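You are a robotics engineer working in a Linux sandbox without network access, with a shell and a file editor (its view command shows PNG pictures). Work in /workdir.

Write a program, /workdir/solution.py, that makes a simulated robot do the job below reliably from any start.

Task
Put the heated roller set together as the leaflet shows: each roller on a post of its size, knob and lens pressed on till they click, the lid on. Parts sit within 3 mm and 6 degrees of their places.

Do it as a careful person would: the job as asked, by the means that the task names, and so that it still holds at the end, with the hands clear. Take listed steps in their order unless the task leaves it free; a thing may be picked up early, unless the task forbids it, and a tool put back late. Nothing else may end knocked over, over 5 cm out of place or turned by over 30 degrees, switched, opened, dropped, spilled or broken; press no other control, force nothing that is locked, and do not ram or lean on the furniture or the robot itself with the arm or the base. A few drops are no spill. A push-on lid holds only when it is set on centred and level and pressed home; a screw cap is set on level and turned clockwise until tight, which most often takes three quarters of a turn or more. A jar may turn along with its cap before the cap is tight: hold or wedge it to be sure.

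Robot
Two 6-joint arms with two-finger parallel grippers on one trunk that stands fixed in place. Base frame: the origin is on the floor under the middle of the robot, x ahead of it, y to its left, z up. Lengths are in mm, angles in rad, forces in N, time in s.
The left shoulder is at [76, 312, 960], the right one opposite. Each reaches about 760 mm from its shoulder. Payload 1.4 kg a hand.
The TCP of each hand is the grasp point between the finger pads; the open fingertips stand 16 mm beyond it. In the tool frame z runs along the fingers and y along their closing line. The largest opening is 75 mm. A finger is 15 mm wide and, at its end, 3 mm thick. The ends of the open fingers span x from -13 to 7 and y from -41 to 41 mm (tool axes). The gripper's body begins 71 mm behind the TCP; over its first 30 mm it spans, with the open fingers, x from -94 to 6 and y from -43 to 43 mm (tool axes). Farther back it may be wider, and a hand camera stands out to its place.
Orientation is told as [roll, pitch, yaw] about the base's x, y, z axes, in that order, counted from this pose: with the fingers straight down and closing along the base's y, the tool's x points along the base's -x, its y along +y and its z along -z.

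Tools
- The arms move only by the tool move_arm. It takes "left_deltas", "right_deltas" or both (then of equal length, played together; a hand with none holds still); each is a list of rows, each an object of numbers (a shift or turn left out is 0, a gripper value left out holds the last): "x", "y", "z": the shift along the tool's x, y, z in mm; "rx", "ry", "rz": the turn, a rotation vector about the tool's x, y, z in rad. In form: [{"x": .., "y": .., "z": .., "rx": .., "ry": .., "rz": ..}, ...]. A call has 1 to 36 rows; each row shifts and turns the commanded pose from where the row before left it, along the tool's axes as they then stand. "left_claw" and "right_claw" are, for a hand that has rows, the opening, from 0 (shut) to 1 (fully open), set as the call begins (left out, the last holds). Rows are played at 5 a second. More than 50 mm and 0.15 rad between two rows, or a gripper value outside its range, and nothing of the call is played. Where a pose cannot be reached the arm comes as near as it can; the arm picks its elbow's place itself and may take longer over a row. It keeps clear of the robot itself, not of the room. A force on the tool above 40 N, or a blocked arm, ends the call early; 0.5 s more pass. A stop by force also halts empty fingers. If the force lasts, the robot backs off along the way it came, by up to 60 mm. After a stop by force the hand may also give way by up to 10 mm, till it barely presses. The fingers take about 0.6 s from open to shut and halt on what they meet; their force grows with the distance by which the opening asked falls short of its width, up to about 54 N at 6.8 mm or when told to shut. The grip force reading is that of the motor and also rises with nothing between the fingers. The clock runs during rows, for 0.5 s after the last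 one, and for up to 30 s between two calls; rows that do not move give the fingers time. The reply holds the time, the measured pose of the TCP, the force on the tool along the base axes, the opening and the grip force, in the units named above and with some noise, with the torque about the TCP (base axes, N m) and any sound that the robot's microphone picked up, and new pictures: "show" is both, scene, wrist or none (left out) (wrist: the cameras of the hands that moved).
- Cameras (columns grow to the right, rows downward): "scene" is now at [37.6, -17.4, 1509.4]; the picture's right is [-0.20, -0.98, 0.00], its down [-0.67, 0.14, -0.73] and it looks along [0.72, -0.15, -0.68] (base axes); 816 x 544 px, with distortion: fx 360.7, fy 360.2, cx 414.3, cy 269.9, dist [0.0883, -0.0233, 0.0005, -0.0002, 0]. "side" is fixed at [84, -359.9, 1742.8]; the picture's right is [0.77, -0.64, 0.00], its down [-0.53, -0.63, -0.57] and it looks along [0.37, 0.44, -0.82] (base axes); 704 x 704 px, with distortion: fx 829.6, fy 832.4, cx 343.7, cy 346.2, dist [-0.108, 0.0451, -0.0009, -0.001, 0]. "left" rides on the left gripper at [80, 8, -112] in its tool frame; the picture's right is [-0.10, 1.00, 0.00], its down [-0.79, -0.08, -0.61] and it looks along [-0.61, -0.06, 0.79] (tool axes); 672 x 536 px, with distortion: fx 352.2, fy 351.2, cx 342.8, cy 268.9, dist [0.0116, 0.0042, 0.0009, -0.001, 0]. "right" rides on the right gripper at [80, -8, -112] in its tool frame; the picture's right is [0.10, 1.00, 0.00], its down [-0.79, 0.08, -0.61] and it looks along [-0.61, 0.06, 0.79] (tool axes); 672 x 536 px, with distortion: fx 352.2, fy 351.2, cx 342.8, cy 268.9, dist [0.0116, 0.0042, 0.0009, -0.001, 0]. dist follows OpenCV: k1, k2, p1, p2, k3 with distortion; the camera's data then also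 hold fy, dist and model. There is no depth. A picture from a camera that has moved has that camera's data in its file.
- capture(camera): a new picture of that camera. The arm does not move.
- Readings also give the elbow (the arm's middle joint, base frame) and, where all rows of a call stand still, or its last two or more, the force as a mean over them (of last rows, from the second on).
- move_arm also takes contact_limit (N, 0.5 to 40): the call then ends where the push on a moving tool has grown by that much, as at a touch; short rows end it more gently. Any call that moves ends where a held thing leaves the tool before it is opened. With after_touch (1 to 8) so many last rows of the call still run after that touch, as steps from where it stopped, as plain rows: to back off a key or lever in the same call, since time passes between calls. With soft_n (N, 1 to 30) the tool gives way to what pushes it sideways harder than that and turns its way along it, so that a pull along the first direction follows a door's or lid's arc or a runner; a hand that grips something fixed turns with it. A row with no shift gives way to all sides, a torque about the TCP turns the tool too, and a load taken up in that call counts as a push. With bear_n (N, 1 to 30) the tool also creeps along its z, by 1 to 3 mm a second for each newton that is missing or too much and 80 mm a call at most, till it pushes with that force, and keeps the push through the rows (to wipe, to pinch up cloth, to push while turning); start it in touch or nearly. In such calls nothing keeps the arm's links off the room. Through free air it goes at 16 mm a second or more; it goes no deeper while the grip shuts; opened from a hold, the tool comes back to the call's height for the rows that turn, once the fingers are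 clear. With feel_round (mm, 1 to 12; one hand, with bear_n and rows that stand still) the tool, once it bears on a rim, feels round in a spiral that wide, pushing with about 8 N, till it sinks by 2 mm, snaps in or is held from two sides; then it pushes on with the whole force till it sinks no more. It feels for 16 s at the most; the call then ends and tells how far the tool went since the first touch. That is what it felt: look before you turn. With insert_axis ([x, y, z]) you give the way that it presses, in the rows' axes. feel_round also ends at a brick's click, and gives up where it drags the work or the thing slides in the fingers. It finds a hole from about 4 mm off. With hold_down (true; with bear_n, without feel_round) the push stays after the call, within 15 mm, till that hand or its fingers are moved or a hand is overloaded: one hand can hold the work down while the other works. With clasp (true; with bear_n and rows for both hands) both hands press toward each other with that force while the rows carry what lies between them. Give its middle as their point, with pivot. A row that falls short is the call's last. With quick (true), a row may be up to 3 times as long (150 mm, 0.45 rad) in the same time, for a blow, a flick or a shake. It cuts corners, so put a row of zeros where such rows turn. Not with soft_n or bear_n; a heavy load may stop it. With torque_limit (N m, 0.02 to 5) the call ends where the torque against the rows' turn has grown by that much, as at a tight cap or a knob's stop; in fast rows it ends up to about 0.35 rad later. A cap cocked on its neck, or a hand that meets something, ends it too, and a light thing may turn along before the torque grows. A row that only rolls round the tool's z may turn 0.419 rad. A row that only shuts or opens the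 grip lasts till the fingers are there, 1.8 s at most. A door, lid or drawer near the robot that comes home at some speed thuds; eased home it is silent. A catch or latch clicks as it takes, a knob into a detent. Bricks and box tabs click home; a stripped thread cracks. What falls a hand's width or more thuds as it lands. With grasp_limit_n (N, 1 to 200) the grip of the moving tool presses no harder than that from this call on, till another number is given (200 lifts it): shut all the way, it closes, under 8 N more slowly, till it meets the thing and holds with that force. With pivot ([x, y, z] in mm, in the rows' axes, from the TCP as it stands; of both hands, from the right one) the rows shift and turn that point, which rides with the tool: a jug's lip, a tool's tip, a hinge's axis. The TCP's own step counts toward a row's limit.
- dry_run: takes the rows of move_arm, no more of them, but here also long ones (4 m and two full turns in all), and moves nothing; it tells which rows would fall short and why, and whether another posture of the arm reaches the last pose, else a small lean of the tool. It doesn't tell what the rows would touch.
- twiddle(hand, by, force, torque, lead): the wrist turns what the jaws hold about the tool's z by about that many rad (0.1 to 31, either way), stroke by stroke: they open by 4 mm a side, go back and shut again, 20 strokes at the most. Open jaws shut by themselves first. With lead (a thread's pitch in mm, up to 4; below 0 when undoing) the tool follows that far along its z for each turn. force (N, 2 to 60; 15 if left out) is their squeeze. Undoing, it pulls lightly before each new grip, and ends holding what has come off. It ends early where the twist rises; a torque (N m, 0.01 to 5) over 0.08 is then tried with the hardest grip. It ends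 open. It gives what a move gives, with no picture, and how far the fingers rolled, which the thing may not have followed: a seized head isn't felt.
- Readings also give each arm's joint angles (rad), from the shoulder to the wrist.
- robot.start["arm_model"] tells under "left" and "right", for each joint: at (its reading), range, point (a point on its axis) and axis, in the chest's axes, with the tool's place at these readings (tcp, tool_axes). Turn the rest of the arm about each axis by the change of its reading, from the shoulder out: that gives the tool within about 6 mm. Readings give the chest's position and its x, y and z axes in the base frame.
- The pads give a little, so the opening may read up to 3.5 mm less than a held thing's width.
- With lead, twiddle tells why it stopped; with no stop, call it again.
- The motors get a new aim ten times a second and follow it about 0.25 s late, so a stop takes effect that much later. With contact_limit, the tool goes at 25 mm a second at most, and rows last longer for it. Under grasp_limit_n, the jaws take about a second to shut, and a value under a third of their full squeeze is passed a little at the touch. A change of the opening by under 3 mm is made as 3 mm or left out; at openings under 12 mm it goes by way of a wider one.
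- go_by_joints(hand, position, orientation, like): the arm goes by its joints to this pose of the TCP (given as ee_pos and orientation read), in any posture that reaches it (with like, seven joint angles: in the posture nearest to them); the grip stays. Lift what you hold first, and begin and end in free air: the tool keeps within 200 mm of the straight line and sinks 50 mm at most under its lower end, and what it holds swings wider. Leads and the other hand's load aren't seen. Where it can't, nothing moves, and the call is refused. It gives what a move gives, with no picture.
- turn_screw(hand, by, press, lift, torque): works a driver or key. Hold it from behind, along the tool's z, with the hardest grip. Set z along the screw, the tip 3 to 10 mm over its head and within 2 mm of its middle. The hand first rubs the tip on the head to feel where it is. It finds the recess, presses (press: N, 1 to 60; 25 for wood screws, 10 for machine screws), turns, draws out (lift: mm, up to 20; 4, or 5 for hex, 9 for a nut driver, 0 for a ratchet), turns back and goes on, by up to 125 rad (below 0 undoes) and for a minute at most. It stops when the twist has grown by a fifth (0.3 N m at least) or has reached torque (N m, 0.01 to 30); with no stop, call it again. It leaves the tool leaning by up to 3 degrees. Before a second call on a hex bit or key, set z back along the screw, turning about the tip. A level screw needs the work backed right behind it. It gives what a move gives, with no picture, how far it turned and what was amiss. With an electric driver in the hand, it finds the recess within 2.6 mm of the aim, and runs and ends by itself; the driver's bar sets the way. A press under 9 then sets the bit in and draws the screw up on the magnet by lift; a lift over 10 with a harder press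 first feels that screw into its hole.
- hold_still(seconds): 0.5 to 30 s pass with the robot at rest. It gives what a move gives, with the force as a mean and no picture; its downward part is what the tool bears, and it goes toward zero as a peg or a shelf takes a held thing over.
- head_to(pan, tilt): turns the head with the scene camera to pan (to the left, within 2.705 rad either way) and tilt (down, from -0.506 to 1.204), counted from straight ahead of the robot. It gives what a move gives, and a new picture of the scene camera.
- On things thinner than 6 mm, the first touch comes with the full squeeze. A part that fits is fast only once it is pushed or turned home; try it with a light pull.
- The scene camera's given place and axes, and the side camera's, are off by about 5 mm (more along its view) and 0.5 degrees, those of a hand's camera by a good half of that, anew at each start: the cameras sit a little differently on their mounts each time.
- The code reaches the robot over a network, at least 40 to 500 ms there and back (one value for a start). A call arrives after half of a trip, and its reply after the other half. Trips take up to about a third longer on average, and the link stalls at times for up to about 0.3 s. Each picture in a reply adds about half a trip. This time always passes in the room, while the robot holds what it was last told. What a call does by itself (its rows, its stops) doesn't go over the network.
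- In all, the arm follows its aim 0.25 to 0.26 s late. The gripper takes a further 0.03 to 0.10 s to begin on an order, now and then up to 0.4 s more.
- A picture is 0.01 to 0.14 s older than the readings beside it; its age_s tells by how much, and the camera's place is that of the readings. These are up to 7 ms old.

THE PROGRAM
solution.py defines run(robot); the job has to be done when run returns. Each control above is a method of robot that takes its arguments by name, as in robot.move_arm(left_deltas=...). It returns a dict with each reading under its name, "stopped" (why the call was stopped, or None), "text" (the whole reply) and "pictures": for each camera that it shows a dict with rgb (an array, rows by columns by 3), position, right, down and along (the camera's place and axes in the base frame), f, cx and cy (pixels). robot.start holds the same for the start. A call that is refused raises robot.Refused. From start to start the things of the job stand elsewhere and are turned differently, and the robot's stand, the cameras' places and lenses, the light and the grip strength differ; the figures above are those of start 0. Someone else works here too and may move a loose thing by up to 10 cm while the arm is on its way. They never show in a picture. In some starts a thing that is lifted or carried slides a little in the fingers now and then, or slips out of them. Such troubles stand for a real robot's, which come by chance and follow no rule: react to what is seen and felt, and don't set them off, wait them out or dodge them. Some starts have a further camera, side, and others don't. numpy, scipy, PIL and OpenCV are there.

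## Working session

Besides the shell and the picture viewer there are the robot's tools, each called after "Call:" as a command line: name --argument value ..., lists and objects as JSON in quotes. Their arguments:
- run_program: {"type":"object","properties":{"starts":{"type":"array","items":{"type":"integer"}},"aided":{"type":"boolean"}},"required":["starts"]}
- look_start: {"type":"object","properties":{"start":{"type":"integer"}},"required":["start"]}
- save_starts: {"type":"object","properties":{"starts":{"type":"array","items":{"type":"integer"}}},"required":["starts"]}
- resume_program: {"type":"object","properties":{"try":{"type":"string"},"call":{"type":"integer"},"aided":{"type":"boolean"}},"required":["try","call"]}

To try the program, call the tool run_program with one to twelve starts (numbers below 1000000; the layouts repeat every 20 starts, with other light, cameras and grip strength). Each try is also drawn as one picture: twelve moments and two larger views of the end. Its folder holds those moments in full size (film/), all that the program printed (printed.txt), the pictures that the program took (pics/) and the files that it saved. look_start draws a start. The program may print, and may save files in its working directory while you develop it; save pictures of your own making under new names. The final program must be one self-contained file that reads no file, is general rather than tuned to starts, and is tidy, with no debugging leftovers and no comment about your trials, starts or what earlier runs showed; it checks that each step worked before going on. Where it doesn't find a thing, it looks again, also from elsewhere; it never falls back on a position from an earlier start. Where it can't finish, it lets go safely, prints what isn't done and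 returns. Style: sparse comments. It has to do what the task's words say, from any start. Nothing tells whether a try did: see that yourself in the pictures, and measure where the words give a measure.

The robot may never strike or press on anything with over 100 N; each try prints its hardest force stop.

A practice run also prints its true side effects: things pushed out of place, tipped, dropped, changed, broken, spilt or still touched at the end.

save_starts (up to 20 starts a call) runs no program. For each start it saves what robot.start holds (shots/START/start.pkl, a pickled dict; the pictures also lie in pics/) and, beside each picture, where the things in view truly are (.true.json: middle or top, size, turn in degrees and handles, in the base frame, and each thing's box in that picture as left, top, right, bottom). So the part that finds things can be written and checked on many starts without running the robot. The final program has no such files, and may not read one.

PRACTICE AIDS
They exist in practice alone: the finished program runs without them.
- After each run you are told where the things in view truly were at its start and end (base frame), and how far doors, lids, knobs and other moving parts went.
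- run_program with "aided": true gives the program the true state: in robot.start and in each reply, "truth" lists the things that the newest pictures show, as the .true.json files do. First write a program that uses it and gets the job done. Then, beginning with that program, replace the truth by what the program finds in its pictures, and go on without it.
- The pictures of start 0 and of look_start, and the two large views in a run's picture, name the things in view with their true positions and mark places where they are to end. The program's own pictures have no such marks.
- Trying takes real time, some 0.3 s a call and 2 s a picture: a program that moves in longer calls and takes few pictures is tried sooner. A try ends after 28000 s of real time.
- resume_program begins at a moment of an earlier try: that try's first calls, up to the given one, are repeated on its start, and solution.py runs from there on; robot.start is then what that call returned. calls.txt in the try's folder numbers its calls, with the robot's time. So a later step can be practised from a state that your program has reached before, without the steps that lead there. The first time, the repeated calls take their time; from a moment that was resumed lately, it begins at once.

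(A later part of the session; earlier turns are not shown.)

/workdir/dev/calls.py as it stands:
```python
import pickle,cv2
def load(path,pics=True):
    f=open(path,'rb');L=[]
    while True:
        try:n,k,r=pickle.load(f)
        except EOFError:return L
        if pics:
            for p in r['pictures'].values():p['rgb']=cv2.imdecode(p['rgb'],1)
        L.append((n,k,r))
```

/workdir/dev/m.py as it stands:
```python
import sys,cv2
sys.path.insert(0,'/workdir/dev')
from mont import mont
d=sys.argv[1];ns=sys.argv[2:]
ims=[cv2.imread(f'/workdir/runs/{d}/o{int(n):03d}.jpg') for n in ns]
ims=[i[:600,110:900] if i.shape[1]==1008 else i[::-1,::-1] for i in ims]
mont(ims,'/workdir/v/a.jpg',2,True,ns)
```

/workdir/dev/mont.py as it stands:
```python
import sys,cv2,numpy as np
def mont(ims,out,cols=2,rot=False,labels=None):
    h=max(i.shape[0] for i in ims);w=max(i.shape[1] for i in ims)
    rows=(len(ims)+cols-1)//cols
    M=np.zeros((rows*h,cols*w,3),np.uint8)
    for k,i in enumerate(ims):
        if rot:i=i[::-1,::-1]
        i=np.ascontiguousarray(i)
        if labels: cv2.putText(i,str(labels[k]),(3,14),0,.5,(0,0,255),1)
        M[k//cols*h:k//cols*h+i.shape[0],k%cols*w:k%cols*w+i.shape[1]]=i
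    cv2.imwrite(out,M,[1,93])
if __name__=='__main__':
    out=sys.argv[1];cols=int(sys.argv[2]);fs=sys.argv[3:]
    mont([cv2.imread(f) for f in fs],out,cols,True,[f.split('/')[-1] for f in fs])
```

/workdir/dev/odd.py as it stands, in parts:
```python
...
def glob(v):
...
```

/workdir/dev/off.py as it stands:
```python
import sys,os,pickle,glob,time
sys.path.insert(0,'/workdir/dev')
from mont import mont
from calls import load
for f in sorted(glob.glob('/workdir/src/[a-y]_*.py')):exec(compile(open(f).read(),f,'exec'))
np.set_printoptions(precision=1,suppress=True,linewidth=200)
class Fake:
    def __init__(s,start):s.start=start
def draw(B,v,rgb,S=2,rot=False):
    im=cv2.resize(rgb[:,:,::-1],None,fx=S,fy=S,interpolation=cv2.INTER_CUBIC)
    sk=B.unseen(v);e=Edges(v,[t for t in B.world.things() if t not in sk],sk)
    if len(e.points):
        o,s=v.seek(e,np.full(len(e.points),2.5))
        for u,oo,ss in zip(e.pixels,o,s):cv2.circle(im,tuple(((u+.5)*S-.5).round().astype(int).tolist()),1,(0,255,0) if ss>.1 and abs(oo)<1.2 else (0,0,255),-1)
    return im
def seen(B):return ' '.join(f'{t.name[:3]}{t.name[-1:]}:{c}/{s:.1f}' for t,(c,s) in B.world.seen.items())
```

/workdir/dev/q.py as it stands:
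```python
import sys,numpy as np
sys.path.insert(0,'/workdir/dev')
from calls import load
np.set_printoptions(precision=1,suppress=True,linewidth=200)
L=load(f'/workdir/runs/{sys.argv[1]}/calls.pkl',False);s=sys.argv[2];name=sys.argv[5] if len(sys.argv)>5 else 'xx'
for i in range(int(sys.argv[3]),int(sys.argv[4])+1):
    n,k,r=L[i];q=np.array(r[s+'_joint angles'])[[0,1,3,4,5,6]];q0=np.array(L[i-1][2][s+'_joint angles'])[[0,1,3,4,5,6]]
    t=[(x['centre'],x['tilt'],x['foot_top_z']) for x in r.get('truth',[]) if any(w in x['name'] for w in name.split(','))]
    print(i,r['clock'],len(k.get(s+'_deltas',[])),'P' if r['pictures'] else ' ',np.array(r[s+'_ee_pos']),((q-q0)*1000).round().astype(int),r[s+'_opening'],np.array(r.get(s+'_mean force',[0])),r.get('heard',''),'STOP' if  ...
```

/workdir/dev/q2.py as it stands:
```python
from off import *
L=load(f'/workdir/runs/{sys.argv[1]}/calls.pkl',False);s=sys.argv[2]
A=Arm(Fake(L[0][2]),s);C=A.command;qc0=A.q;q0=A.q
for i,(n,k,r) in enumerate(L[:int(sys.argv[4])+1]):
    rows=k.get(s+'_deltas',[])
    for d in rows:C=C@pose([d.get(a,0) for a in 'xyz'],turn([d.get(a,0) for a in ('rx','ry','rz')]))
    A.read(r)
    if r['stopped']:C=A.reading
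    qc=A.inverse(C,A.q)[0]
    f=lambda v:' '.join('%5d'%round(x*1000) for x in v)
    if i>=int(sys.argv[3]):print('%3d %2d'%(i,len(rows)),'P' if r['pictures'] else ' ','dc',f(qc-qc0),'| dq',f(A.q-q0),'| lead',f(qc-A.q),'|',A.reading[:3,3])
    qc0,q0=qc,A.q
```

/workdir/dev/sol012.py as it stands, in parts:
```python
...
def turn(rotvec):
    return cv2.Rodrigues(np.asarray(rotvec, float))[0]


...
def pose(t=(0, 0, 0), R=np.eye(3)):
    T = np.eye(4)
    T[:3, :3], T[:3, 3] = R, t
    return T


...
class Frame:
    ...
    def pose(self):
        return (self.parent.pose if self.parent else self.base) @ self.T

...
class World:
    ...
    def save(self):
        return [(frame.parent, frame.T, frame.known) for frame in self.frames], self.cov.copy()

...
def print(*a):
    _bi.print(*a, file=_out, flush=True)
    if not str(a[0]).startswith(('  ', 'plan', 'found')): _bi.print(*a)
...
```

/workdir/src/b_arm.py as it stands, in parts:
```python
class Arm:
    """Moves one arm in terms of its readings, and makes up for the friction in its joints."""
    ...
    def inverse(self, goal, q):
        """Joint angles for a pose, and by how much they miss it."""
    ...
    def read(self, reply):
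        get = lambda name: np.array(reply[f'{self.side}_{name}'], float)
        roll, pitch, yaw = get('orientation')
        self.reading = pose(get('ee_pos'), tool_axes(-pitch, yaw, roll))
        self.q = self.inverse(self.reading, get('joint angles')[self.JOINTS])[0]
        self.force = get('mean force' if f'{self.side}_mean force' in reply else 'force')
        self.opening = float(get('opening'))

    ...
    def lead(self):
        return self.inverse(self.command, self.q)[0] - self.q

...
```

```bash
cd /workdir; python3 dev/q.py 013_start10 left 34 46 large | cut -c1-260; cd dev; python3 q2.py 013_start10 left 34 46
```

```text
34 89.8 14   [621.3 229.1 906.9] [  31  295 -963  675    4    5] 35.9 [-4.5  0.9 -1.2]   [([622.0, 231.0, 883.0], 1, [851.0, 914.0]), ([685.0, 228.0, 815.0], 0, [784.0, 847.0])]
35 90.9 1 P [621.2 229.1 906.8] [0 0 0 2 0 0] 35.9 [-5.   0.5 -1.6]   [([622.0, 231.0, 883.0], 1, [851.0, 914.0]), ([685.0, 228.0, 815.0], 0, [784.0, 847.0])]
36 93.2 4   [622.2 226.7 888.6] [  3  19  40 -56   1   4] 35.9 [0.5 0.3 0.9]   [([623.0, 228.0, 864.0], 1, [832.0, 896.0]), ([685.0, 228.0, 815.0], 0, [784.0, 847.0])]
37 94.7 3   [624.3 226.7 895.7] [  0   0 -32  26   2   0] 35.9 [-4.6  0.9 -0.9]   [([624.0, 228.0, 872.0], 1, [840.0, 903.0]), ([685.0, 228.0, 815.0], 0, [784.0, 847.0])]
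38 95.9 1 P [624.2 226.7 895.7] [2 2 0 0 0 0] 35.9 [-4.9  1.1 -1.1]   [([624.0, 228.0, 872.0], 1, [840.0, 903.0]), ([685.0, 228.0, 815.0], 0, [784.0, 847.0])]
39 98.2 3   [628.3 226.1 889.1] [  0  24 -19  -5   0   0] 35.9 [-5.2  0.6 -0.8]   [([628.0, 228.0, 865.0], 1, [833.0, 897.0]), ([685.0, 228.0, 815.0], 0, [784.0, 847.0])]
40 101.5 12   [654.6 221.3 883.5] [   2  -24  147 -290    2    0] 35.9 [-0.4  0.4 10. ]   [([651.0, 223.0, 863.0], 9, [828.0, 897.0]), ([685.0, 228.0, 815.0], 0, [784.0, 847.0])]
41 103.9 7   [655.6 221.9 884.7] [-2 -2  2 -7 -2  0] 35.9 [-1.1  0.5  2.7]   [([651.0, 223.0, 862.0], 10, [828.0, 897.0]), ([685.0, 228.0, 816.0], 0, [784.0, 847.0])]
42 106.4 8   [656.6 222.3 886.7] [ 0  0 -4  2  0  0] 35.9 [-3.   0.4 -0.7]   [([651.0, 223.0, 863.0], 10, [828.0, 898.0]), ([685.0, 228.0, 816.0], 0, [784.0, 847.0])]
43 108.7 6   [656.7 222.  887.1] [ 0 -2 -2  0  0  0] 59.8 [-2.   0.2 -0.8]   [([646.0, 217.0, 847.0], 47, [807.0, 886.0]), ([685.0, 228.0, 815.0], 0, [784.0, 847.0])]
44 111.1 7   [658.8 222.2 932.3] [  -2  -24 -129  146    0    0] 59.8 [ 0.1  0.2 -1.3]   [([651.0, 206.0, 835.0], 68, [799.0, 871.0]), ([685.0, 228.0, 815.0], 0, [784.0, 847.0])]
45 112.3 1 P [658.8 222.2 932.6] [0 0 0 0 0 0] 59.8 [ 0.2 -0.2 -1.5]   [([651.0, 206.0, 835.0], 68, [799.0, 871.0]), ([685.0, 228.0, 815.0], 0, [784.0, 847.0])]
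46 116.8 9   [522.5 233.  912.7] [  16 -117  103  519    4   14] 74.8 [ 4.2 -0.3  0.4]   [([651.0, 206.0, 835.0], 68, [799.0, 871.0]), ([685.0, 228.0, 815.0], 0, [784.0, 847.0])]
 34 14   dc    40   301  -999   702    18    17 | dq    32   295  -960   673     3     5 | lead     5    27   -33    19    12     6 | [621.3 229.1 906.9]
 35  1 P dc     0     0     0     0     0     0 | dq     0     1    -1     1     0     0 | lead     5    26   -32    18    12     6 | [621.2 229.1 906.8]
 36  4   dc     5     8    73   -89     2     2 | dq     4    18    38   -53     3     4 | lead     5    16     3   -18    11     4 | [622.2 226.7 888.6]
 37  3   dc     0    15   -73    65     0     0 | dq     0     2   -29    23     2     0 | lead     4    29   -41    24     9     4 | [624.3 226.7 895.7]
 38  1 P dc     0     0     0     0     0     0 | dq     0     1    -1     2     0     0 | lead     4    28   -40    22     9     4 | [624.2 226.7 895.7]
 39  3   dc     0    18     0   -47     0     0 | dq     0    24   -17    -7     0     0 | lead     4    22   -22   -18     9     4 | [628.3 226.1 889.1]
 40 12   dc     0    20   209  -220    -1    -2 | dq     3   -24   146  -289     1    -1 | lead     2    66    41    51     7     3 | [654.6 221.3 883.5]
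 41  7   dc    -2   -34   -36    -3    -5    -5 | dq    -2    -2     4    -8    -2     0 | lead     1    35     1    56     3    -2 | [655.6 221.9 884.7]
 42  8   dc    -2   -39   -21   -54    -2     0 | dq    -1    -1    -4     1     0     0 | lead     1    -3   -15     0     1    -2 | [656.6 222.3 886.7]
 43  6   dc     0     0     0     0     0     0 | dq     0     0    -2     2     0     0 | lead     0    -3   -13    -1     1    -2 | [656.7 222.  887.1]
 44  7   dc     0   -53  -137   162     0     0 | dq    -1   -27  -128   145     0     0 | lead     1   -30   -22    16     1    -2 | [658.8 222.2 932.3]
 45  1 P dc     0     0     0     0     0     0 | dq     0     0    -1     1     0     0 | lead     1   -30   -21    15     1    -2 | [658.8 222.2 932.6]
 46  9   dc    21  -122   149   507    13    27 | dq    14  -116   103   519     3    15 | lead     8   -36    25     3    11    10 | [522.5 233.  912.7]
```

```bash
cd /workdir; python3 dev/m.py 013_start10 35 38 45 47; cp v/a.jpg v/b.jpg; python3 dev/m.py 013_start9 210 214 216 221
```

```text
(no output)
```

```bash
cd /workdir/dev; cat > leads.py <<'E'
from off import *
R=[]
for d in sorted(glob.glob('/workdir/runs/013*')):
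    L=load(d+'/calls.pkl',False)
    for s in ('left','right'):
        A=Arm(Fake(L[0][2]),s);C=A.command;q0=A.q;qc0=A.q
        for i,(n,k,r) in enumerate(L[:260]):
            if r['stopped']:break
            rows=k.get(s+'_deltas',[]);Cs=[C]
            for dd in rows:C=C@pose([dd.get(a,0) for a in 'xyz'],turn([dd.get(a,0) for a in ('rx','ry','rz')]));Cs.append(C)
            if not rows:continue
            A.read(r);qc=A.inverse(C,A.q)[0]
            ql=A.inverse(Cs[max(len(Cs)-5,0)],A.q)[0]
            R.append(np.r_[int(d.split('start')[1]),s=='right',i,len(rows),A.q,A.q-q0,qc-A.q,qc-qc0,qc-ql,A.force,np.array(r[s+'_joint angles'])[[0,1,3,4,5,6]]])
            q0,qc0=A.q,qc
np.save('/tmp/leads.npy',R)
E
python3 leads.py; cat > /tmp/t3.py <<'E'
import numpy as np
np.set_printoptions(precision=1,suppress=True,linewidth=200)
R=np.load('/tmp/leads.npy');q=R[:,4:10];dq=R[:,10:16]*1e3;lead=R[:,16:22]*1e3;dc=R[:,22:28]*1e3;last=R[:,28:34]*1e3;F=R[:,34:37]
for j,name in ((2,'elbow'),(1,'shoulder'),(3,'wrist')):
  for sg in (-1,1):
    for lo,hi in ((.5,.75),(.75,.85),(.85,1),(1,1.2),(1.2,1.6),(1.6,2.6)):
        m=(q[:,2]>lo)&(q[:,2]<hi)&(sg*dq[:,j]>10)&(sg*last[:,j]>10)&(R[:,3]>2)&(F[:,2]<2.5)&(R[:,1]==0)
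        if m.sum()>3:print(name,sg,lo,m.sum(),np.percentile(lead[m,j],[10,50,90]))
E
python3 /tmp/t3.py
```

```text
elbow -1 0.5 12 [-45.4 -10.3  14.4]
elbow -1 0.75 32 [-35.8 -15.2   2.3]
elbow -1 0.85 95 [-35.1 -19.1  -6.4]
elbow -1 1 79 [-29.1 -15.7   0.4]
elbow -1 1.2 26 [-29.4 -20.3 -10.4]
elbow -1 1.6 12 [-53.3 -19.9  -8.5]
elbow 1 0.75 6 [ 7.4 13.7 17.2]
elbow 1 0.85 58 [ 1.8 17.  26.9]
elbow 1 1 96 [ 2.4 15.5 24.9]
elbow 1 1.2 20 [ 4.7 12.3 18.8]
elbow 1 1.6 145 [ 3.8  9.3 15.9]
shoulder -1 0.75 4 [-43.9 -35.8 -32.6]
shoulder -1 0.85 39 [-40.1 -33.5 -26.2]
shoulder -1 1 55 [-40.2 -34.  -27.7]
shoulder -1 1.2 7 [-29.8 -23.2 -10.1]
shoulder -1 1.6 48 [-24.4 -15.9 -11.5]
shoulder 1 0.5 4 [15.2 23.2 34.8]
shoulder 1 0.75 42 [14.2 20.5 31. ]
shoulder 1 0.85 109 [13.5 21.5 30.8]
shoulder 1 1 111 [15.4 22.5 29.5]
shoulder 1 1.2 28 [12.  19.9 26. ]
shoulder 1 1.6 145 [12.9 18.2 23.6]
wrist -1 0.75 20 [-26.5 -19.4  -8.8]
wrist -1 0.85 86 [-32.3 -21.9 -10.7]
wrist -1 1 115 [-27.6 -18.3  -8.8]
wrist -1 1.2 33 [-21.7 -14.2  -8.8]
wrist -1 1.6 200 [-24.3 -15.2  -8.1]
wrist 1 0.5 10 [-3.4  7.5 23.5]
wrist 1 0.75 32 [-0.2  9.8 24. ]
wrist 1 0.85 90 [ 4.7 13.4 23.6]
wrist 1 1 69 [-0.2 11.  21.1]
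wrist 1 1.2 12 [ 7.5 10.6 15.3]
wrist 1 1.6 73 [ 1.2 10.1 15.5]
```

View /workdir/v/a.jpg

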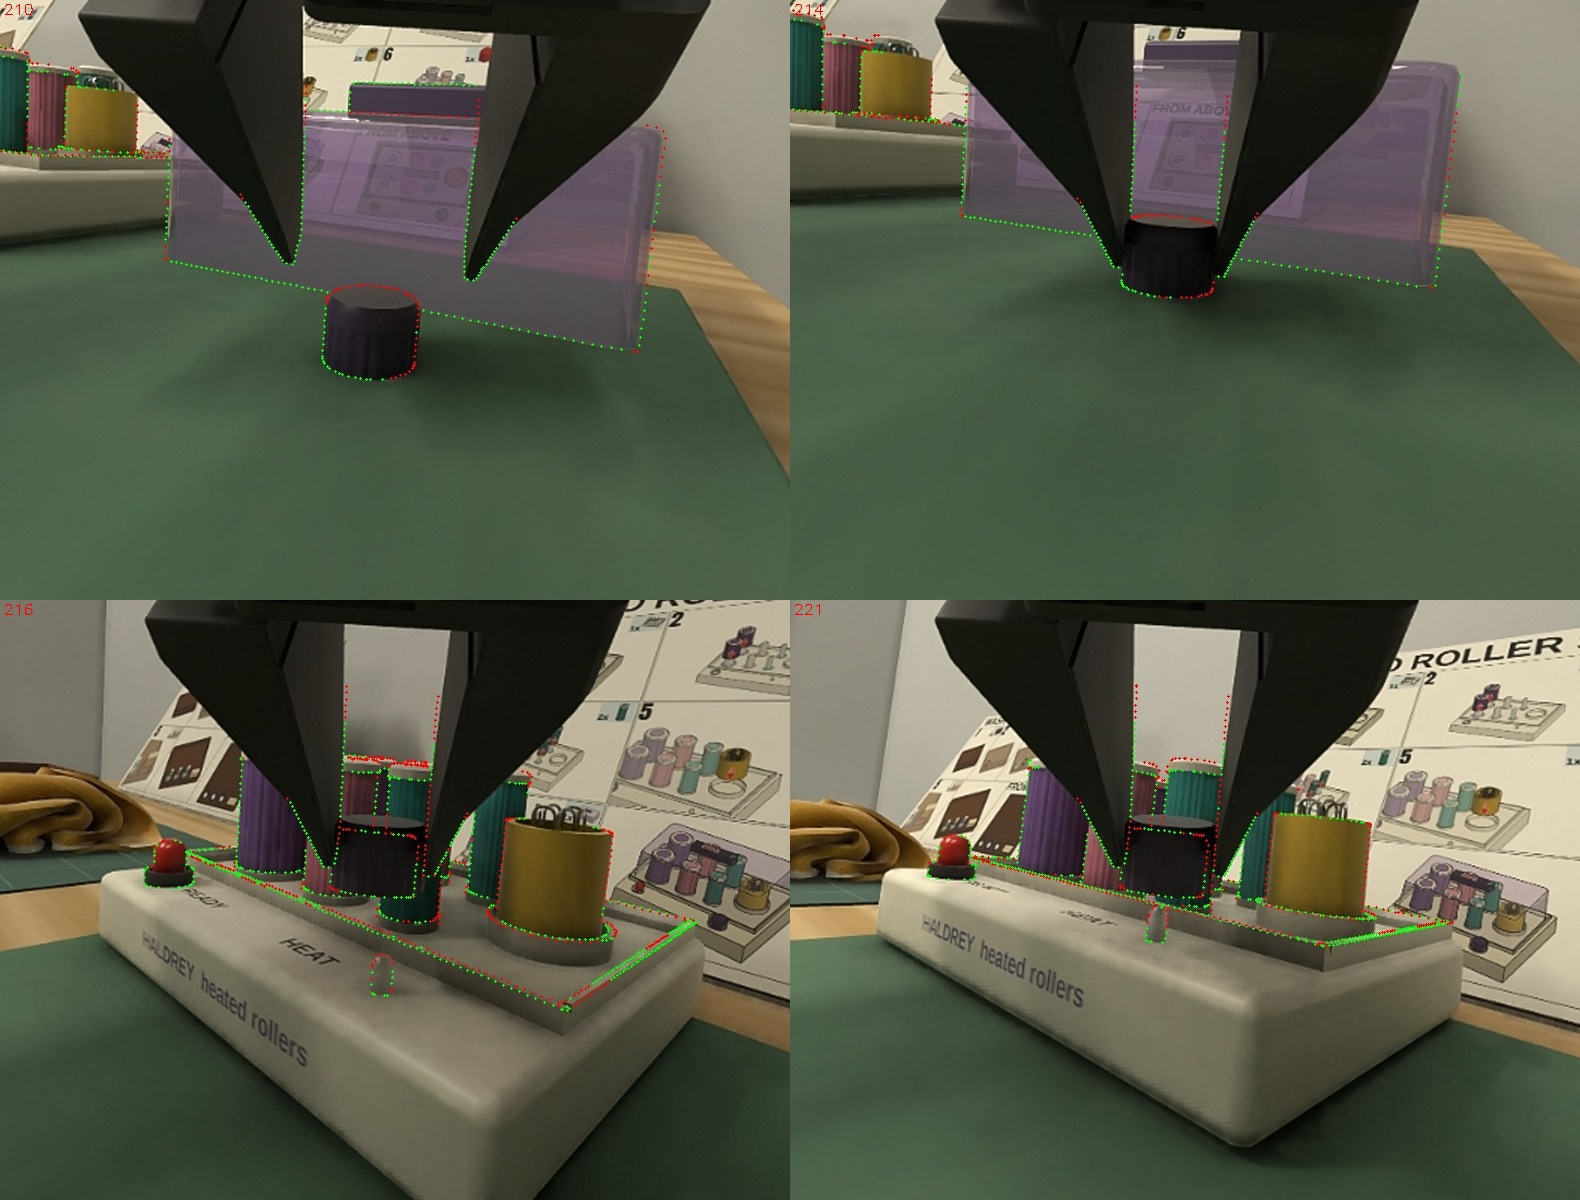

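```bash
cd /workdir; for d in runs/01[23]*; do awk -v d=${d#runs/} '/^plan/{p=$2" "$3} /took slide/{t=$0; getline; sub(/\] [a-z]+:.*\| /,"] "); print d, p, t, $0}' $d/log.txt; done | sed 's/  */ /g' | cut -c1-170; echo; for d in runs/01[23]*; do awk -v d=${d#runs/} '/^plan/{p=$2" "$3} /\| err/{s=$0; sub(/.*err \[/,"",s); sub(/\].*/,"",s); split(s,a," "); if(sqrt(a[1]^2+a[2]^2+a[3]^2)>3.2 && p!=last){last=p; t=$0; sub(/\] [a-z]+:.*\| /,"] ",t); print d,p,t}}' $d/log.txt; done | sed 's/  */ /g' | cut -c1-170
```

```text
012_start2 lid left took slide_loads 243 283 look #267 r [-6.9 -8.2 -2.7] [-1.2 -0.8 -0.9] err [0.5 0.9 0. ] tilt 1/1.5
012_start4 lens left took slide_loads 281 301 look #230 l [-0. -5.7 -1.7] [-0.6 -1.6 -0.6] err [ 0.5 -0.3 -0.1] tilt 1/8.3
012_start4 lid left took slide_loads 275 296 look #337 r [ 14.2 -13.3 1.2] [ 0.6 4. -0.6] err [ 5. 5.9 -3.1] tilt 2/2.3
012_start7 lens right took slide_loads 95 110 look #173 r [-10.9 -11.1 -5.5] [ 3.6 0.6 -5.8] err [13.5 6.6 2.6] tilt 1/3.5
013_start14 knob right took slide_loads 228 246 look #221 r [ 4.1 -7.9 -9.2] [ 1.1 -0.6 0.4] err [ 8.3 5.5 -4.9] tilt 1/9.4
013_start18 knob right took slide_loads 262 277 look #222 r [ -3.1 -13.3 9.1] [-1. 1.3 -0.4] err [ 6.8 9.6 -3.9] tilt 0/7.6
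013_start8 knob right took slide_loads 248 275 look #224 r [14.9 -8.3 11.3] [0.2 2.2 1.9] err [10.6 11.7 -4.9] tilt 1/19.7
013_start9 knob right took slide_loads 225 239 look #216 r [ 9. -8.6 -5.6] [ 1.2 -0. 1.3] err [ 9.2 11.3 -5.4] tilt 0/9.4

012_start1 lens right look #166 r [-3.6 10. -8.4] [-1.3 -7. -1.9] err [-3.1 -2.4 1.6] tilt 1/1.1
012_start2 lid right look #237 r [-12.2 6.4 5.8] [-1.5 -0.4 -0.4] err [3. 1.3 0.6] tilt 2/1.9
012_start2 lid left look #260 r [-6.3 -8.1 -2.2] [-1. -0.7 -0.8] err [ 8.7 9.7 -7.2] tilt 2/2.4
012_start4 lid right look #313 r [ 6.8 -20.4 9.3] [ 2.2 2.2 -3.3] err [-4.4 -0.8 -3.7] tilt 3/1.5
012_start4 lid left look #330 r [ 13.8 -13.2 0.7] [ 0.7 4.1 -0.6] err [ 5.9 13.2 -7. ] tilt 2/2.3
012_start6 large roller look #17 l [ -0.2 31.4 -14.5] [ 0. -1.8 2.7] err [ 2.9 -1.2 -1.8] tilt 1/0.9
012_start6 lens right look #184 r [-16.3 7.5 22. ] [-1.4 4.5 -0.9] err [ 1.6 22.3 -0.6] tilt 1/0.6
012_start7 lens right look #173 r [-10.9 -11.1 -5.5] [ 3.6 0.6 -5.8] err [13.5 6.6 2.6] tilt 1/3.5
013_start11 large roller look #16 l [-4.2 -8.8 1.7] [ 2.2 -1.4 -0.5] err [-2.9 15.7 1.8] tilt 1/0.5
013_start11 medium roller look #62 l [ -6.2 -22.5 1.6] [-1.3 -1.3 -4.2] err [3.5 0.6 0.1] tilt 0/1.3
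013_start11 pin cup look #137 l [ -6.3 -14.6 7.3] [ 0.6 -0.7 -1.4] err [ 3. -2.9 2.2] tilt 1/0.7
013_start11 lid right look #281 r [ 8.8 -14.8 -6.4] [-0.8 0. 6.2] err [ -2.2 -12. 1.9] tilt 2/1.8
013_start12 pin cup look #134 l [-1.4 2. 2. ] [-0.3 3.7 -1.1] err [-1.6 -1.2 7.9] tilt 3/2.4
013_start14 pin cup look #131 l [-3.3 -5.7 1.4] [ 0.9 -0.3 -2.3] err [6. 4.6 0.2] tilt 1/0.8
013_start14 knob right look #221 r [ 4.1 -7.9 -9.2] [ 1.1 -0.6 0.4] err [ 8.3 5.5 -4.9] tilt 1/9.4
013_start15 large roller look #16 l [ -0.7 13.2 -13.9] [-1.3 -4.2 1.1] err [ -1.6 -10.5 3.8] tilt 0/0.6
013_start16 large roller look #16 l [-0.7 -8.3 -1.8] [ 0.7 -2.4 -0.1] err [-2.8 5.7 0.6] tilt 0/0.3
013_start16 lens right look #157 r [ 7.7 -0.1 -5.6] [ 1.1 -1. 2.4] err [32.9 34.7 1.6] tilt 1/0.8
013_start17 large roller look #16 l [ -2.7 11.1 -11.1] [-0.3 -4.4 0.4] err [-0.7 0.3 3.8] tilt 1/0.9
013_start18 knob right look #222 r [ -3.1 -13.3 9.1] [-1. 1.3 -0.4] err [ 6.8 9.6 -3.9] tilt 0/7.6
013_start19 lid right look #255 r [-3.8 -6.4 -9. ] [-2.3 -2.8 -0.9] err [ 1.2 -4.7 2. ] tilt 2/1.4
013_start8 large roller look #16 l [ -6.7 4.9 -10.1] [-0. -4.3 -1.3] err [-0.9 0. 3.4] tilt 1/1.8
013_start8 knob right look #224 r [14.9 -8.3 11.3] [0.2 2.2 1.9] err [10.6 11.7 -4.9] tilt 1/19.7
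013_start9 large roller look #17 l [-0.4 -9.1 8.5] [-2.8 1.3 0.1] err [3.1 9. 1.6] tilt 0/1.1
013_start9 knob right look #216 r [ 9. -8.6 -5.6] [ 1.2 -0. 1.3] err [ 9.2 11.3 -5.4] tilt 0/9.4
```

```bash
cd /workdir; for s in 13 15 17 18; do echo == $s; awk '/^plan pin/{p=1} p' runs/013_start$s/log.txt | cut -c1-220 | sed 's/\] hea.*pin:/] pin:/; s/np.int64//; s/np.float64//' | head -24; done
```

```text
== 13
plan pin cup left 2.0 [ 52.  -50.6 -51.7] False
    look #126 l [ 2.7 -4.4  0.4] [ 0.1 -0.4  0.1] pin:95/0.9 len:31/0.9 kno:33/0.8 lid:134/0.9
    look #128 l [ 2.8 -6.1  1.1] [ 0.3 -0.4  0.2] pin:103/0.7 len:34/0.9 kno:48/0.8 lid:129/0.7
    align [-1.1 -1.9  3.2] None
    grasp miss [ 0.5 -1.5  1.1]
    opening 36.1
    look #131 l [ 2.6 -6.4  0.6] [ 0.6 -0.2  0.2] pin:80/0.6 len:34/1.0 kno:66/0.4 lid:86/0.8
    look #133 l [-1.6 -5.7  1.6] [ 0.2 -0.4 -0.4] pin:27/0.1 len:16/0.9 kno:27/0.9 lid:159/0.7 | err [-0.3 -0.3 -0.3] tilt 1/0.6
    look #135 l [-1.6 -5.5  1.8] [ 0.2 -0.4 -0.4] hea:25/0.8 med:33/0.0 med:165/0.6 sma:31/0.0 sma:165/0.6 len:15/0.8 kno:27/0.9 lid:147/0.7 | err [ 0.2  0.2 -0.7] tilt 0/0.1
    align [0.3 0.1 1.1] None
    down [-0.9 -0.3 -1.4] [ 0.2 -0. ] [0.4 0.1 3.3]
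    look #142 l [-0.1 -5.8  3. ] [ 0.3 -0.4 -0.4] med:31/1.0 med:91/1.0 sma:50/0.8 sma:104/1.0 pin:35/0.0 len:16/1.0 kno:27/0.9 lid:171/0.8
    look #144 l [-1.2 -4.2 -0.9] [ 0.  -0.7 -0.2] hea:44/0.9 lar:46/0.8 lar:74/0.9 med:29/1.0 med:68/1.0 sma:11/0.7 sma:60/1.0 len:19/1.0 kno:24/1.0 lid:120/0.9
    look #146 l [ 1.8 -3.7 -2. ] [-0.  -0.8 -0.1] hea:42/1.0 lar:7/0.9 lar:65/0.8 med:1/1.0 med:51/0.9 sma:44/0.8 sma:34/0.7 kno:4/1.0 lid:164/0.9
    look #148 l [-4.1 -5.5  0.5] [ 0.  -0.7 -0.1] hea:33/1.0 lar:60/0.9 lar:99/0.9 med:51/0.9 med:77/1.0 sma:7/0.9 sma:68/1.0 len:11/1.0 kno:22/0.9 lid:127/0.8
    look #150 l [ 0.  -3.  -1.6] [ 0.1 -0.8  0. ] hea:40/1.0 lar:15/0.8 lar:48/0.9 med:8/0.9 med:29/0.9 sma:34/0.6 sma:46/0.9 len:19/1.0 kno:22/1.0 lid:98/0.9
    look #153 r [ 5.  -4.6 -3.9] [ 0.6 -0.7  0.6] hea:40/1.0 lar:18/0.4 lar:42/0.9 med:1/0.0 med:44/0.8 sma:24/0.6 len:20/0.9 kno:23/1.0 lid:158/0.9
plan pin cup left 1.6 [ 44.   23.1 -41.6] False
    look #156 l [-0.2 -2.7 -1.5] [ 0.1 -0.8  0. ] pin:75/0.1
Trying again: the pin cup is not where it was.
    look #158 l [-0.2 -2.7 -1.5] [ 0.1 -0.8  0. ] 
    look #160 l [-0.2 -2.7 -1.5] [ 0.1 -0.8  0. ] 
    look #162 l [-2.5 -8.1  0.9] [ 0.7 -0.9 -0.4] lar:49/0.8 lar:23/0.8 med:19/0.6
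    look #164 l [ 0.5 -2.5 -1.3] [ 0.2 -1.   0. ] hea:40/1.0 lar:8/0.9 lar:49/0.9 med:12/0.8 med:31/0.9 sma:32/0.7 sma:46/0.9 len:19/1.0 kno:22/1.0 lid:91/0.8
== 15
plan pin cup left 2.0 [ 52.  -48.  -49.1] False
    look #135 l [ 0.3 17.9  3.7] [-1.2 -3.8  2. ] pin:79/0.9 len:31/1.0 kno:24/0.9 lid:126/0.7
    look #137 l [ 1.8 15.8  4.2] [-1.  -3.8  2.2] pin:99/0.7 len:33/1.0 kno:49/0.7 lid:122/0.7
    align [-3.8 -2.1  1.9] None
    grasp miss [ 0.4 -0.4  1.9]
    opening 36.3
    look #141 l [ 0.4 14.9  3.6] [-0.6 -3.8  2.1] pin:78/0.8 len:33/0.0 kno:65/0.5 lid:86/0.7
    look #143 l [ 7.8 15.7 -6.2] [-2.1 -3.7  3. ] pin:12/0.7 len:15/0.0 kno:26/0.9 lid:155/0.8 | err [ 0.7 -1.7 -1. ] tilt 1/1.6
    look #146 l [ 6.7 17.1 -9.9] [-2.2 -3.7  3.1] pin:6/0.5 len:15/0.0 kno:27/0.9 lid:152/0.8 | err [ 1.1 -1.9 -1.1] tilt 2/0.9
    align [2.1 1.8 3.7] None
    look #148 l [  6.8  17.  -10.1] [-2.2 -3.8  3.2] hea:25/0.6 med:9/0.0 med:147/0.3 sma:170/0.7 len:14/0.0 kno:27/1.0 lid:151/0.9 | err [ 0.6 -2.  -1.5] tilt 2/1.2
    align [ 0.6 -0.6  0.3] None
    down [-1.2  0.6 -1.3] [0.8 0.4] [-0.4  0.4  2.5]
    look #155 l [ 7.4 16.1 -8.8] [-2.1 -3.8  3.1] med:31/1.0 med:90/1.0 sma:47/0.8 sma:103/1.0 pin:15/0.5 len:16/0.0 kno:27/1.0 lid:184/0.8
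    look #157 l [-1.7 13.   4.3] [ 0.6 -4.4  1.2] hea:41/1.0 lar:41/0.7 lar:66/0.9 med:14/0.9 med:60/0.9 sma:18/0.9 sma:58/0.9 len:19/0.0 kno:22/1.0 lid:115/0.9
    look #159 l [-5.9  9.6  6.6] [ 1.7 -3.   0.4] hea:42/0.9 lar:6/0.8 lar:68/0.8 med:1/1.0 med:47/0.9 sma:45/0.9 sma:34/0.7 kno:2/1.0 lid:167/1.0
    look #161 l [ 5.4 10.2 -0.2] [-2.1 -4.   2. ] hea:52/1.0 lar:55/1.0 lar:94/0.9 med:27/0.9 med:76/1.0 sma:21/1.0 sma:65/1.0 len:3/0.0 kno:17/1.0 lid:89/0.8
    look #163 l [-2.3  4.3  4.7] [ 1.  -4.1  1. ] hea:40/1.0 lar:33/0.9 lar:49/0.9 med:11/0.9 med:47/0.9 sma:5/0.6 sma:29/1.0 len:19/0.0 kno:22/1.0 lid:119/0.9
    look #166 r [-12.5   4.4  10. ] [ 0.1 -2.1 -2.7] hea:40/1.0 lar:26/0.7 lar:40/0.9 med:4/0.8 med:42/0.8 sma:35/0.9 len:20/0.0 kno:22/1.0 lid:143/0.9
    look #169 l [-3.2 -1.7  4.9] [ 1.9 -4.1  0.9] hea:19/1.0 lid:7/1.0
plan pin cup left 1.6 [ 52.  -77.3 -49.2] False
Trying again: the left arm was held up.
plan pin cup left 1.6 [ 52.  -77.3 -49.2] False
Trying again: the left arm was held up.
== 17
plan pin cup left 2.1 [ 52.  -47.8 -48.1] False
    look #155 l [3.2 4.7 2.3] [-0.5 -4.   0.9] pin:88/0.8 len:33/1.0 kno:30/0.9 lid:127/0.7
    look #157 l [3.9 4.2 1.9] [-0.2 -3.8  1.1] pin:104/0.5 len:33/0.9 kno:56/0.7 lid:128/0.7
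    align [0.2 0.2 1.5] None
    grasp miss [-0.6  0.7 -2. ]
    opening 36.2
    look #162 l [3.5 4.5 1.7] [-0.2 -3.8  1.1] pin:72/0.6 len:33/0.9 kno:65/0.4 lid:86/0.9
    look #164 l [ 4.8  8.8 -4.6] [-1.8 -3.8  2. ] pin:27/0.1 len:15/0.9 kno:21/1.0 lid:168/0.8 | err [-0.2 -0.2 -0.9] tilt 2/1.5
    look #166 l [ 5.6  9.6 -6.9] [-1.9 -3.7  2. ] hea:26/0.5 med:12/0.0 med:173/0.3 sma:175/0.7 len:14/0.8 kno:23/1.0 lid:164/0.8 | err [-0.  -0.3 -0.7] tilt 0/0.1
    align [0.9 3.7 1.1] None
    look #171 l [ 5.3  9.6 -7.1] [-1.8 -3.7  2. ] pin:20/0.8 len:14/0.8 kno:28/0.9 lid:162/0.8 | err [-0.2 -0.7 -0.1] tilt 1/0.9
    align [ 0.7 -0.1 -0.3] None
    down [-2.1  0.7 -0.8] [0.6 0.4] [0.8 0.5 4.3]
    look #178 l [ 6.3  8.8 -5.9] [-1.8 -3.7  2. ] pin:26/0.5 len:16/0.9 kno:27/1.0 lid:170/0.8
    look #180 l [-0.3  7.   6.2] [ 0.3 -4.5  0.2] hea:42/1.0 lar:42/0.9 lar:66/0.9 med:6/1.0 med:46/0.9 sma:27/0.9 sma:57/1.0 len:19/1.0 kno:23/1.0 lid:114/0.8
    look #182 l [-1.3  4.1  5.8] [ 1.8 -3.4 -0.6] hea:41/0.9 lar:14/0.9 lar:66/0.9 med:5/1.0 med:54/0.9 sma:43/0.8 sma:38/0.8 kno:9/1.0 lid:178/0.9
    look #184 l [1.6 6.7 0.9] [-2.2 -3.9  1.1] hea:39/0.9 lar:57/0.9 lar:96/0.9 med:42/0.9 med:78/1.0 sma:32/1.0 sma:65/1.0 len:20/1.0 kno:22/1.0 lid:91/0.7
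Trying again: no hand can take the pin cup to its place.
Trying again: no hand can take the pin cup to its place.
Trying again: no hand can take the pin cup to its place.
Trying again: no hand can take the pin cup to its place.
Trying again: no hand can take the pin cup to its place.
Trying again: no hand can take the pin cup to its place.
Trying again: no hand can take the pin cup to its place.
== 18
plan pin cup left 1.9 [ 52.  -48.9 -50.3] False
    look #120 l [ 1.1 21.   9.5] [-1.2  0.5  1.7] pin:93/1.0 len:32/1.0 kno:50/0.9 lid:147/0.9
    look #122 l [ 0.9 22.5  9.3] [-1.1  0.5  1.8] pin:97/0.8 len:32/0.9 kno:59/0.9 lid:132/0.8
    align [1.4 2.1 1.3] None
    grasp miss [ 0.9  1.8 -0.2]
    opening 36.5
    look #125 l [ 0.7 22.7  9.3] [-1.1  0.6  1.8] pin:70/0.8 len:32/1.0 kno:63/0.5 lid:89/0.8
    look #127 l [ 3.4 12.  -0.6] [-0.9 -0.1  0.9] pin:38/0.9 len:14/0.9 kno:27/0.9 lid:152/0.8 | err [-0.6 -0.6 -0.3] tilt 1/1.3
    look #129 l [ 4.9 12.7 -0.7] [-0.9 -0.1  0.8] pin:17/0.0 len:14/0.9 kno:27/0.9 lid:150/0.8 | err [-0.1 -0.5 -0.2] tilt 0/0.2
    align [-0.2  1.4 -0.4] None
    look #131 l [ 5.1 13.  -0.6] [-1.  -0.   0.8] pin:17/0.0 len:14/0.9 kno:27/0.9 lid:151/0.8 | err [-0.2 -0.1 -0. ] tilt 1/0.5
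    align [ 0.9 -0.3  0.8] None
    down [ 6.9 -1.3  7.2] [-1.5  0.4] [-0.6  0.3  3.6]
    look #138 l [ 6.8 12.4  0.8] [-1.  0.  1.] med:55/1.0 med:47/1.0 sma:58/0.9 sma:70/1.0 pin:42/0.0 len:16/1.0 kno:27/0.9 lid:177/0.8
    look #140 l [-3.9  7.2  0.6] [-0.1  0.   0.7] hea:41/1.0 lar:43/0.7 lar:65/0.8 med:34/0.9 med:60/0.9 sma:24/0.9 sma:58/0.9 len:19/1.0 kno:22/1.0 lid:119/0.9
    look #142 l [-6.6  6.   5.3] [-1.1  0.1  1.3] hea:43/0.9 lar:15/0.9 lar:71/0.7 med:4/1.0 med:67/0.9 sma:40/0.7 sma:42/0.8 lid:163/1.0
    look #144 l [-0.3  4.6 -0.2] [ 0.  -0.6  0.6] hea:41/0.9 lar:62/0.9 lar:98/0.9 med:37/1.0 med:79/0.9 sma:21/1.0 sma:66/0.9 len:19/1.0 kno:22/1.0 lid:97/0.6
    seated? [-0.4 -0.3  0.5] [-0.8 -0.7] -0.0 ((24), (0.6666666666666666))
plan lens right 4.4 [24.  12.5 36.8] (array([505.7,  10.1, 748.4]), -11)
    look #147 r [-12.2  -4.1   4.6] [-1.   0.3 -0.3] sma:6/0.2 pin:12/0.1 len:39/0.0 kno:54/0.8 lid:123/0.9
Trying again: the lens is not where it was.
    look #149 r [-12.8  -5.5   3.3] [-0.8  0.3 -0.1] pin:14/0.2 kno:32/0.8 lid:164/0.9
plan lens left 3.0 [ 44.  -49.2  -8.5] False
    look #152 l [ 0.1 20.8  6.2] [-0.2  0.5  2. ] len:39/1.0 kno:52/0.8 lid:130/0.9
```

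```bash
cd /workdir; python3 dev/m.py 013_start13 133 142 144 153; cp v/a.jpg v/b.jpg; python3 dev/m.py 013_start18 131 138 144 147
```

```text
(no output)
```

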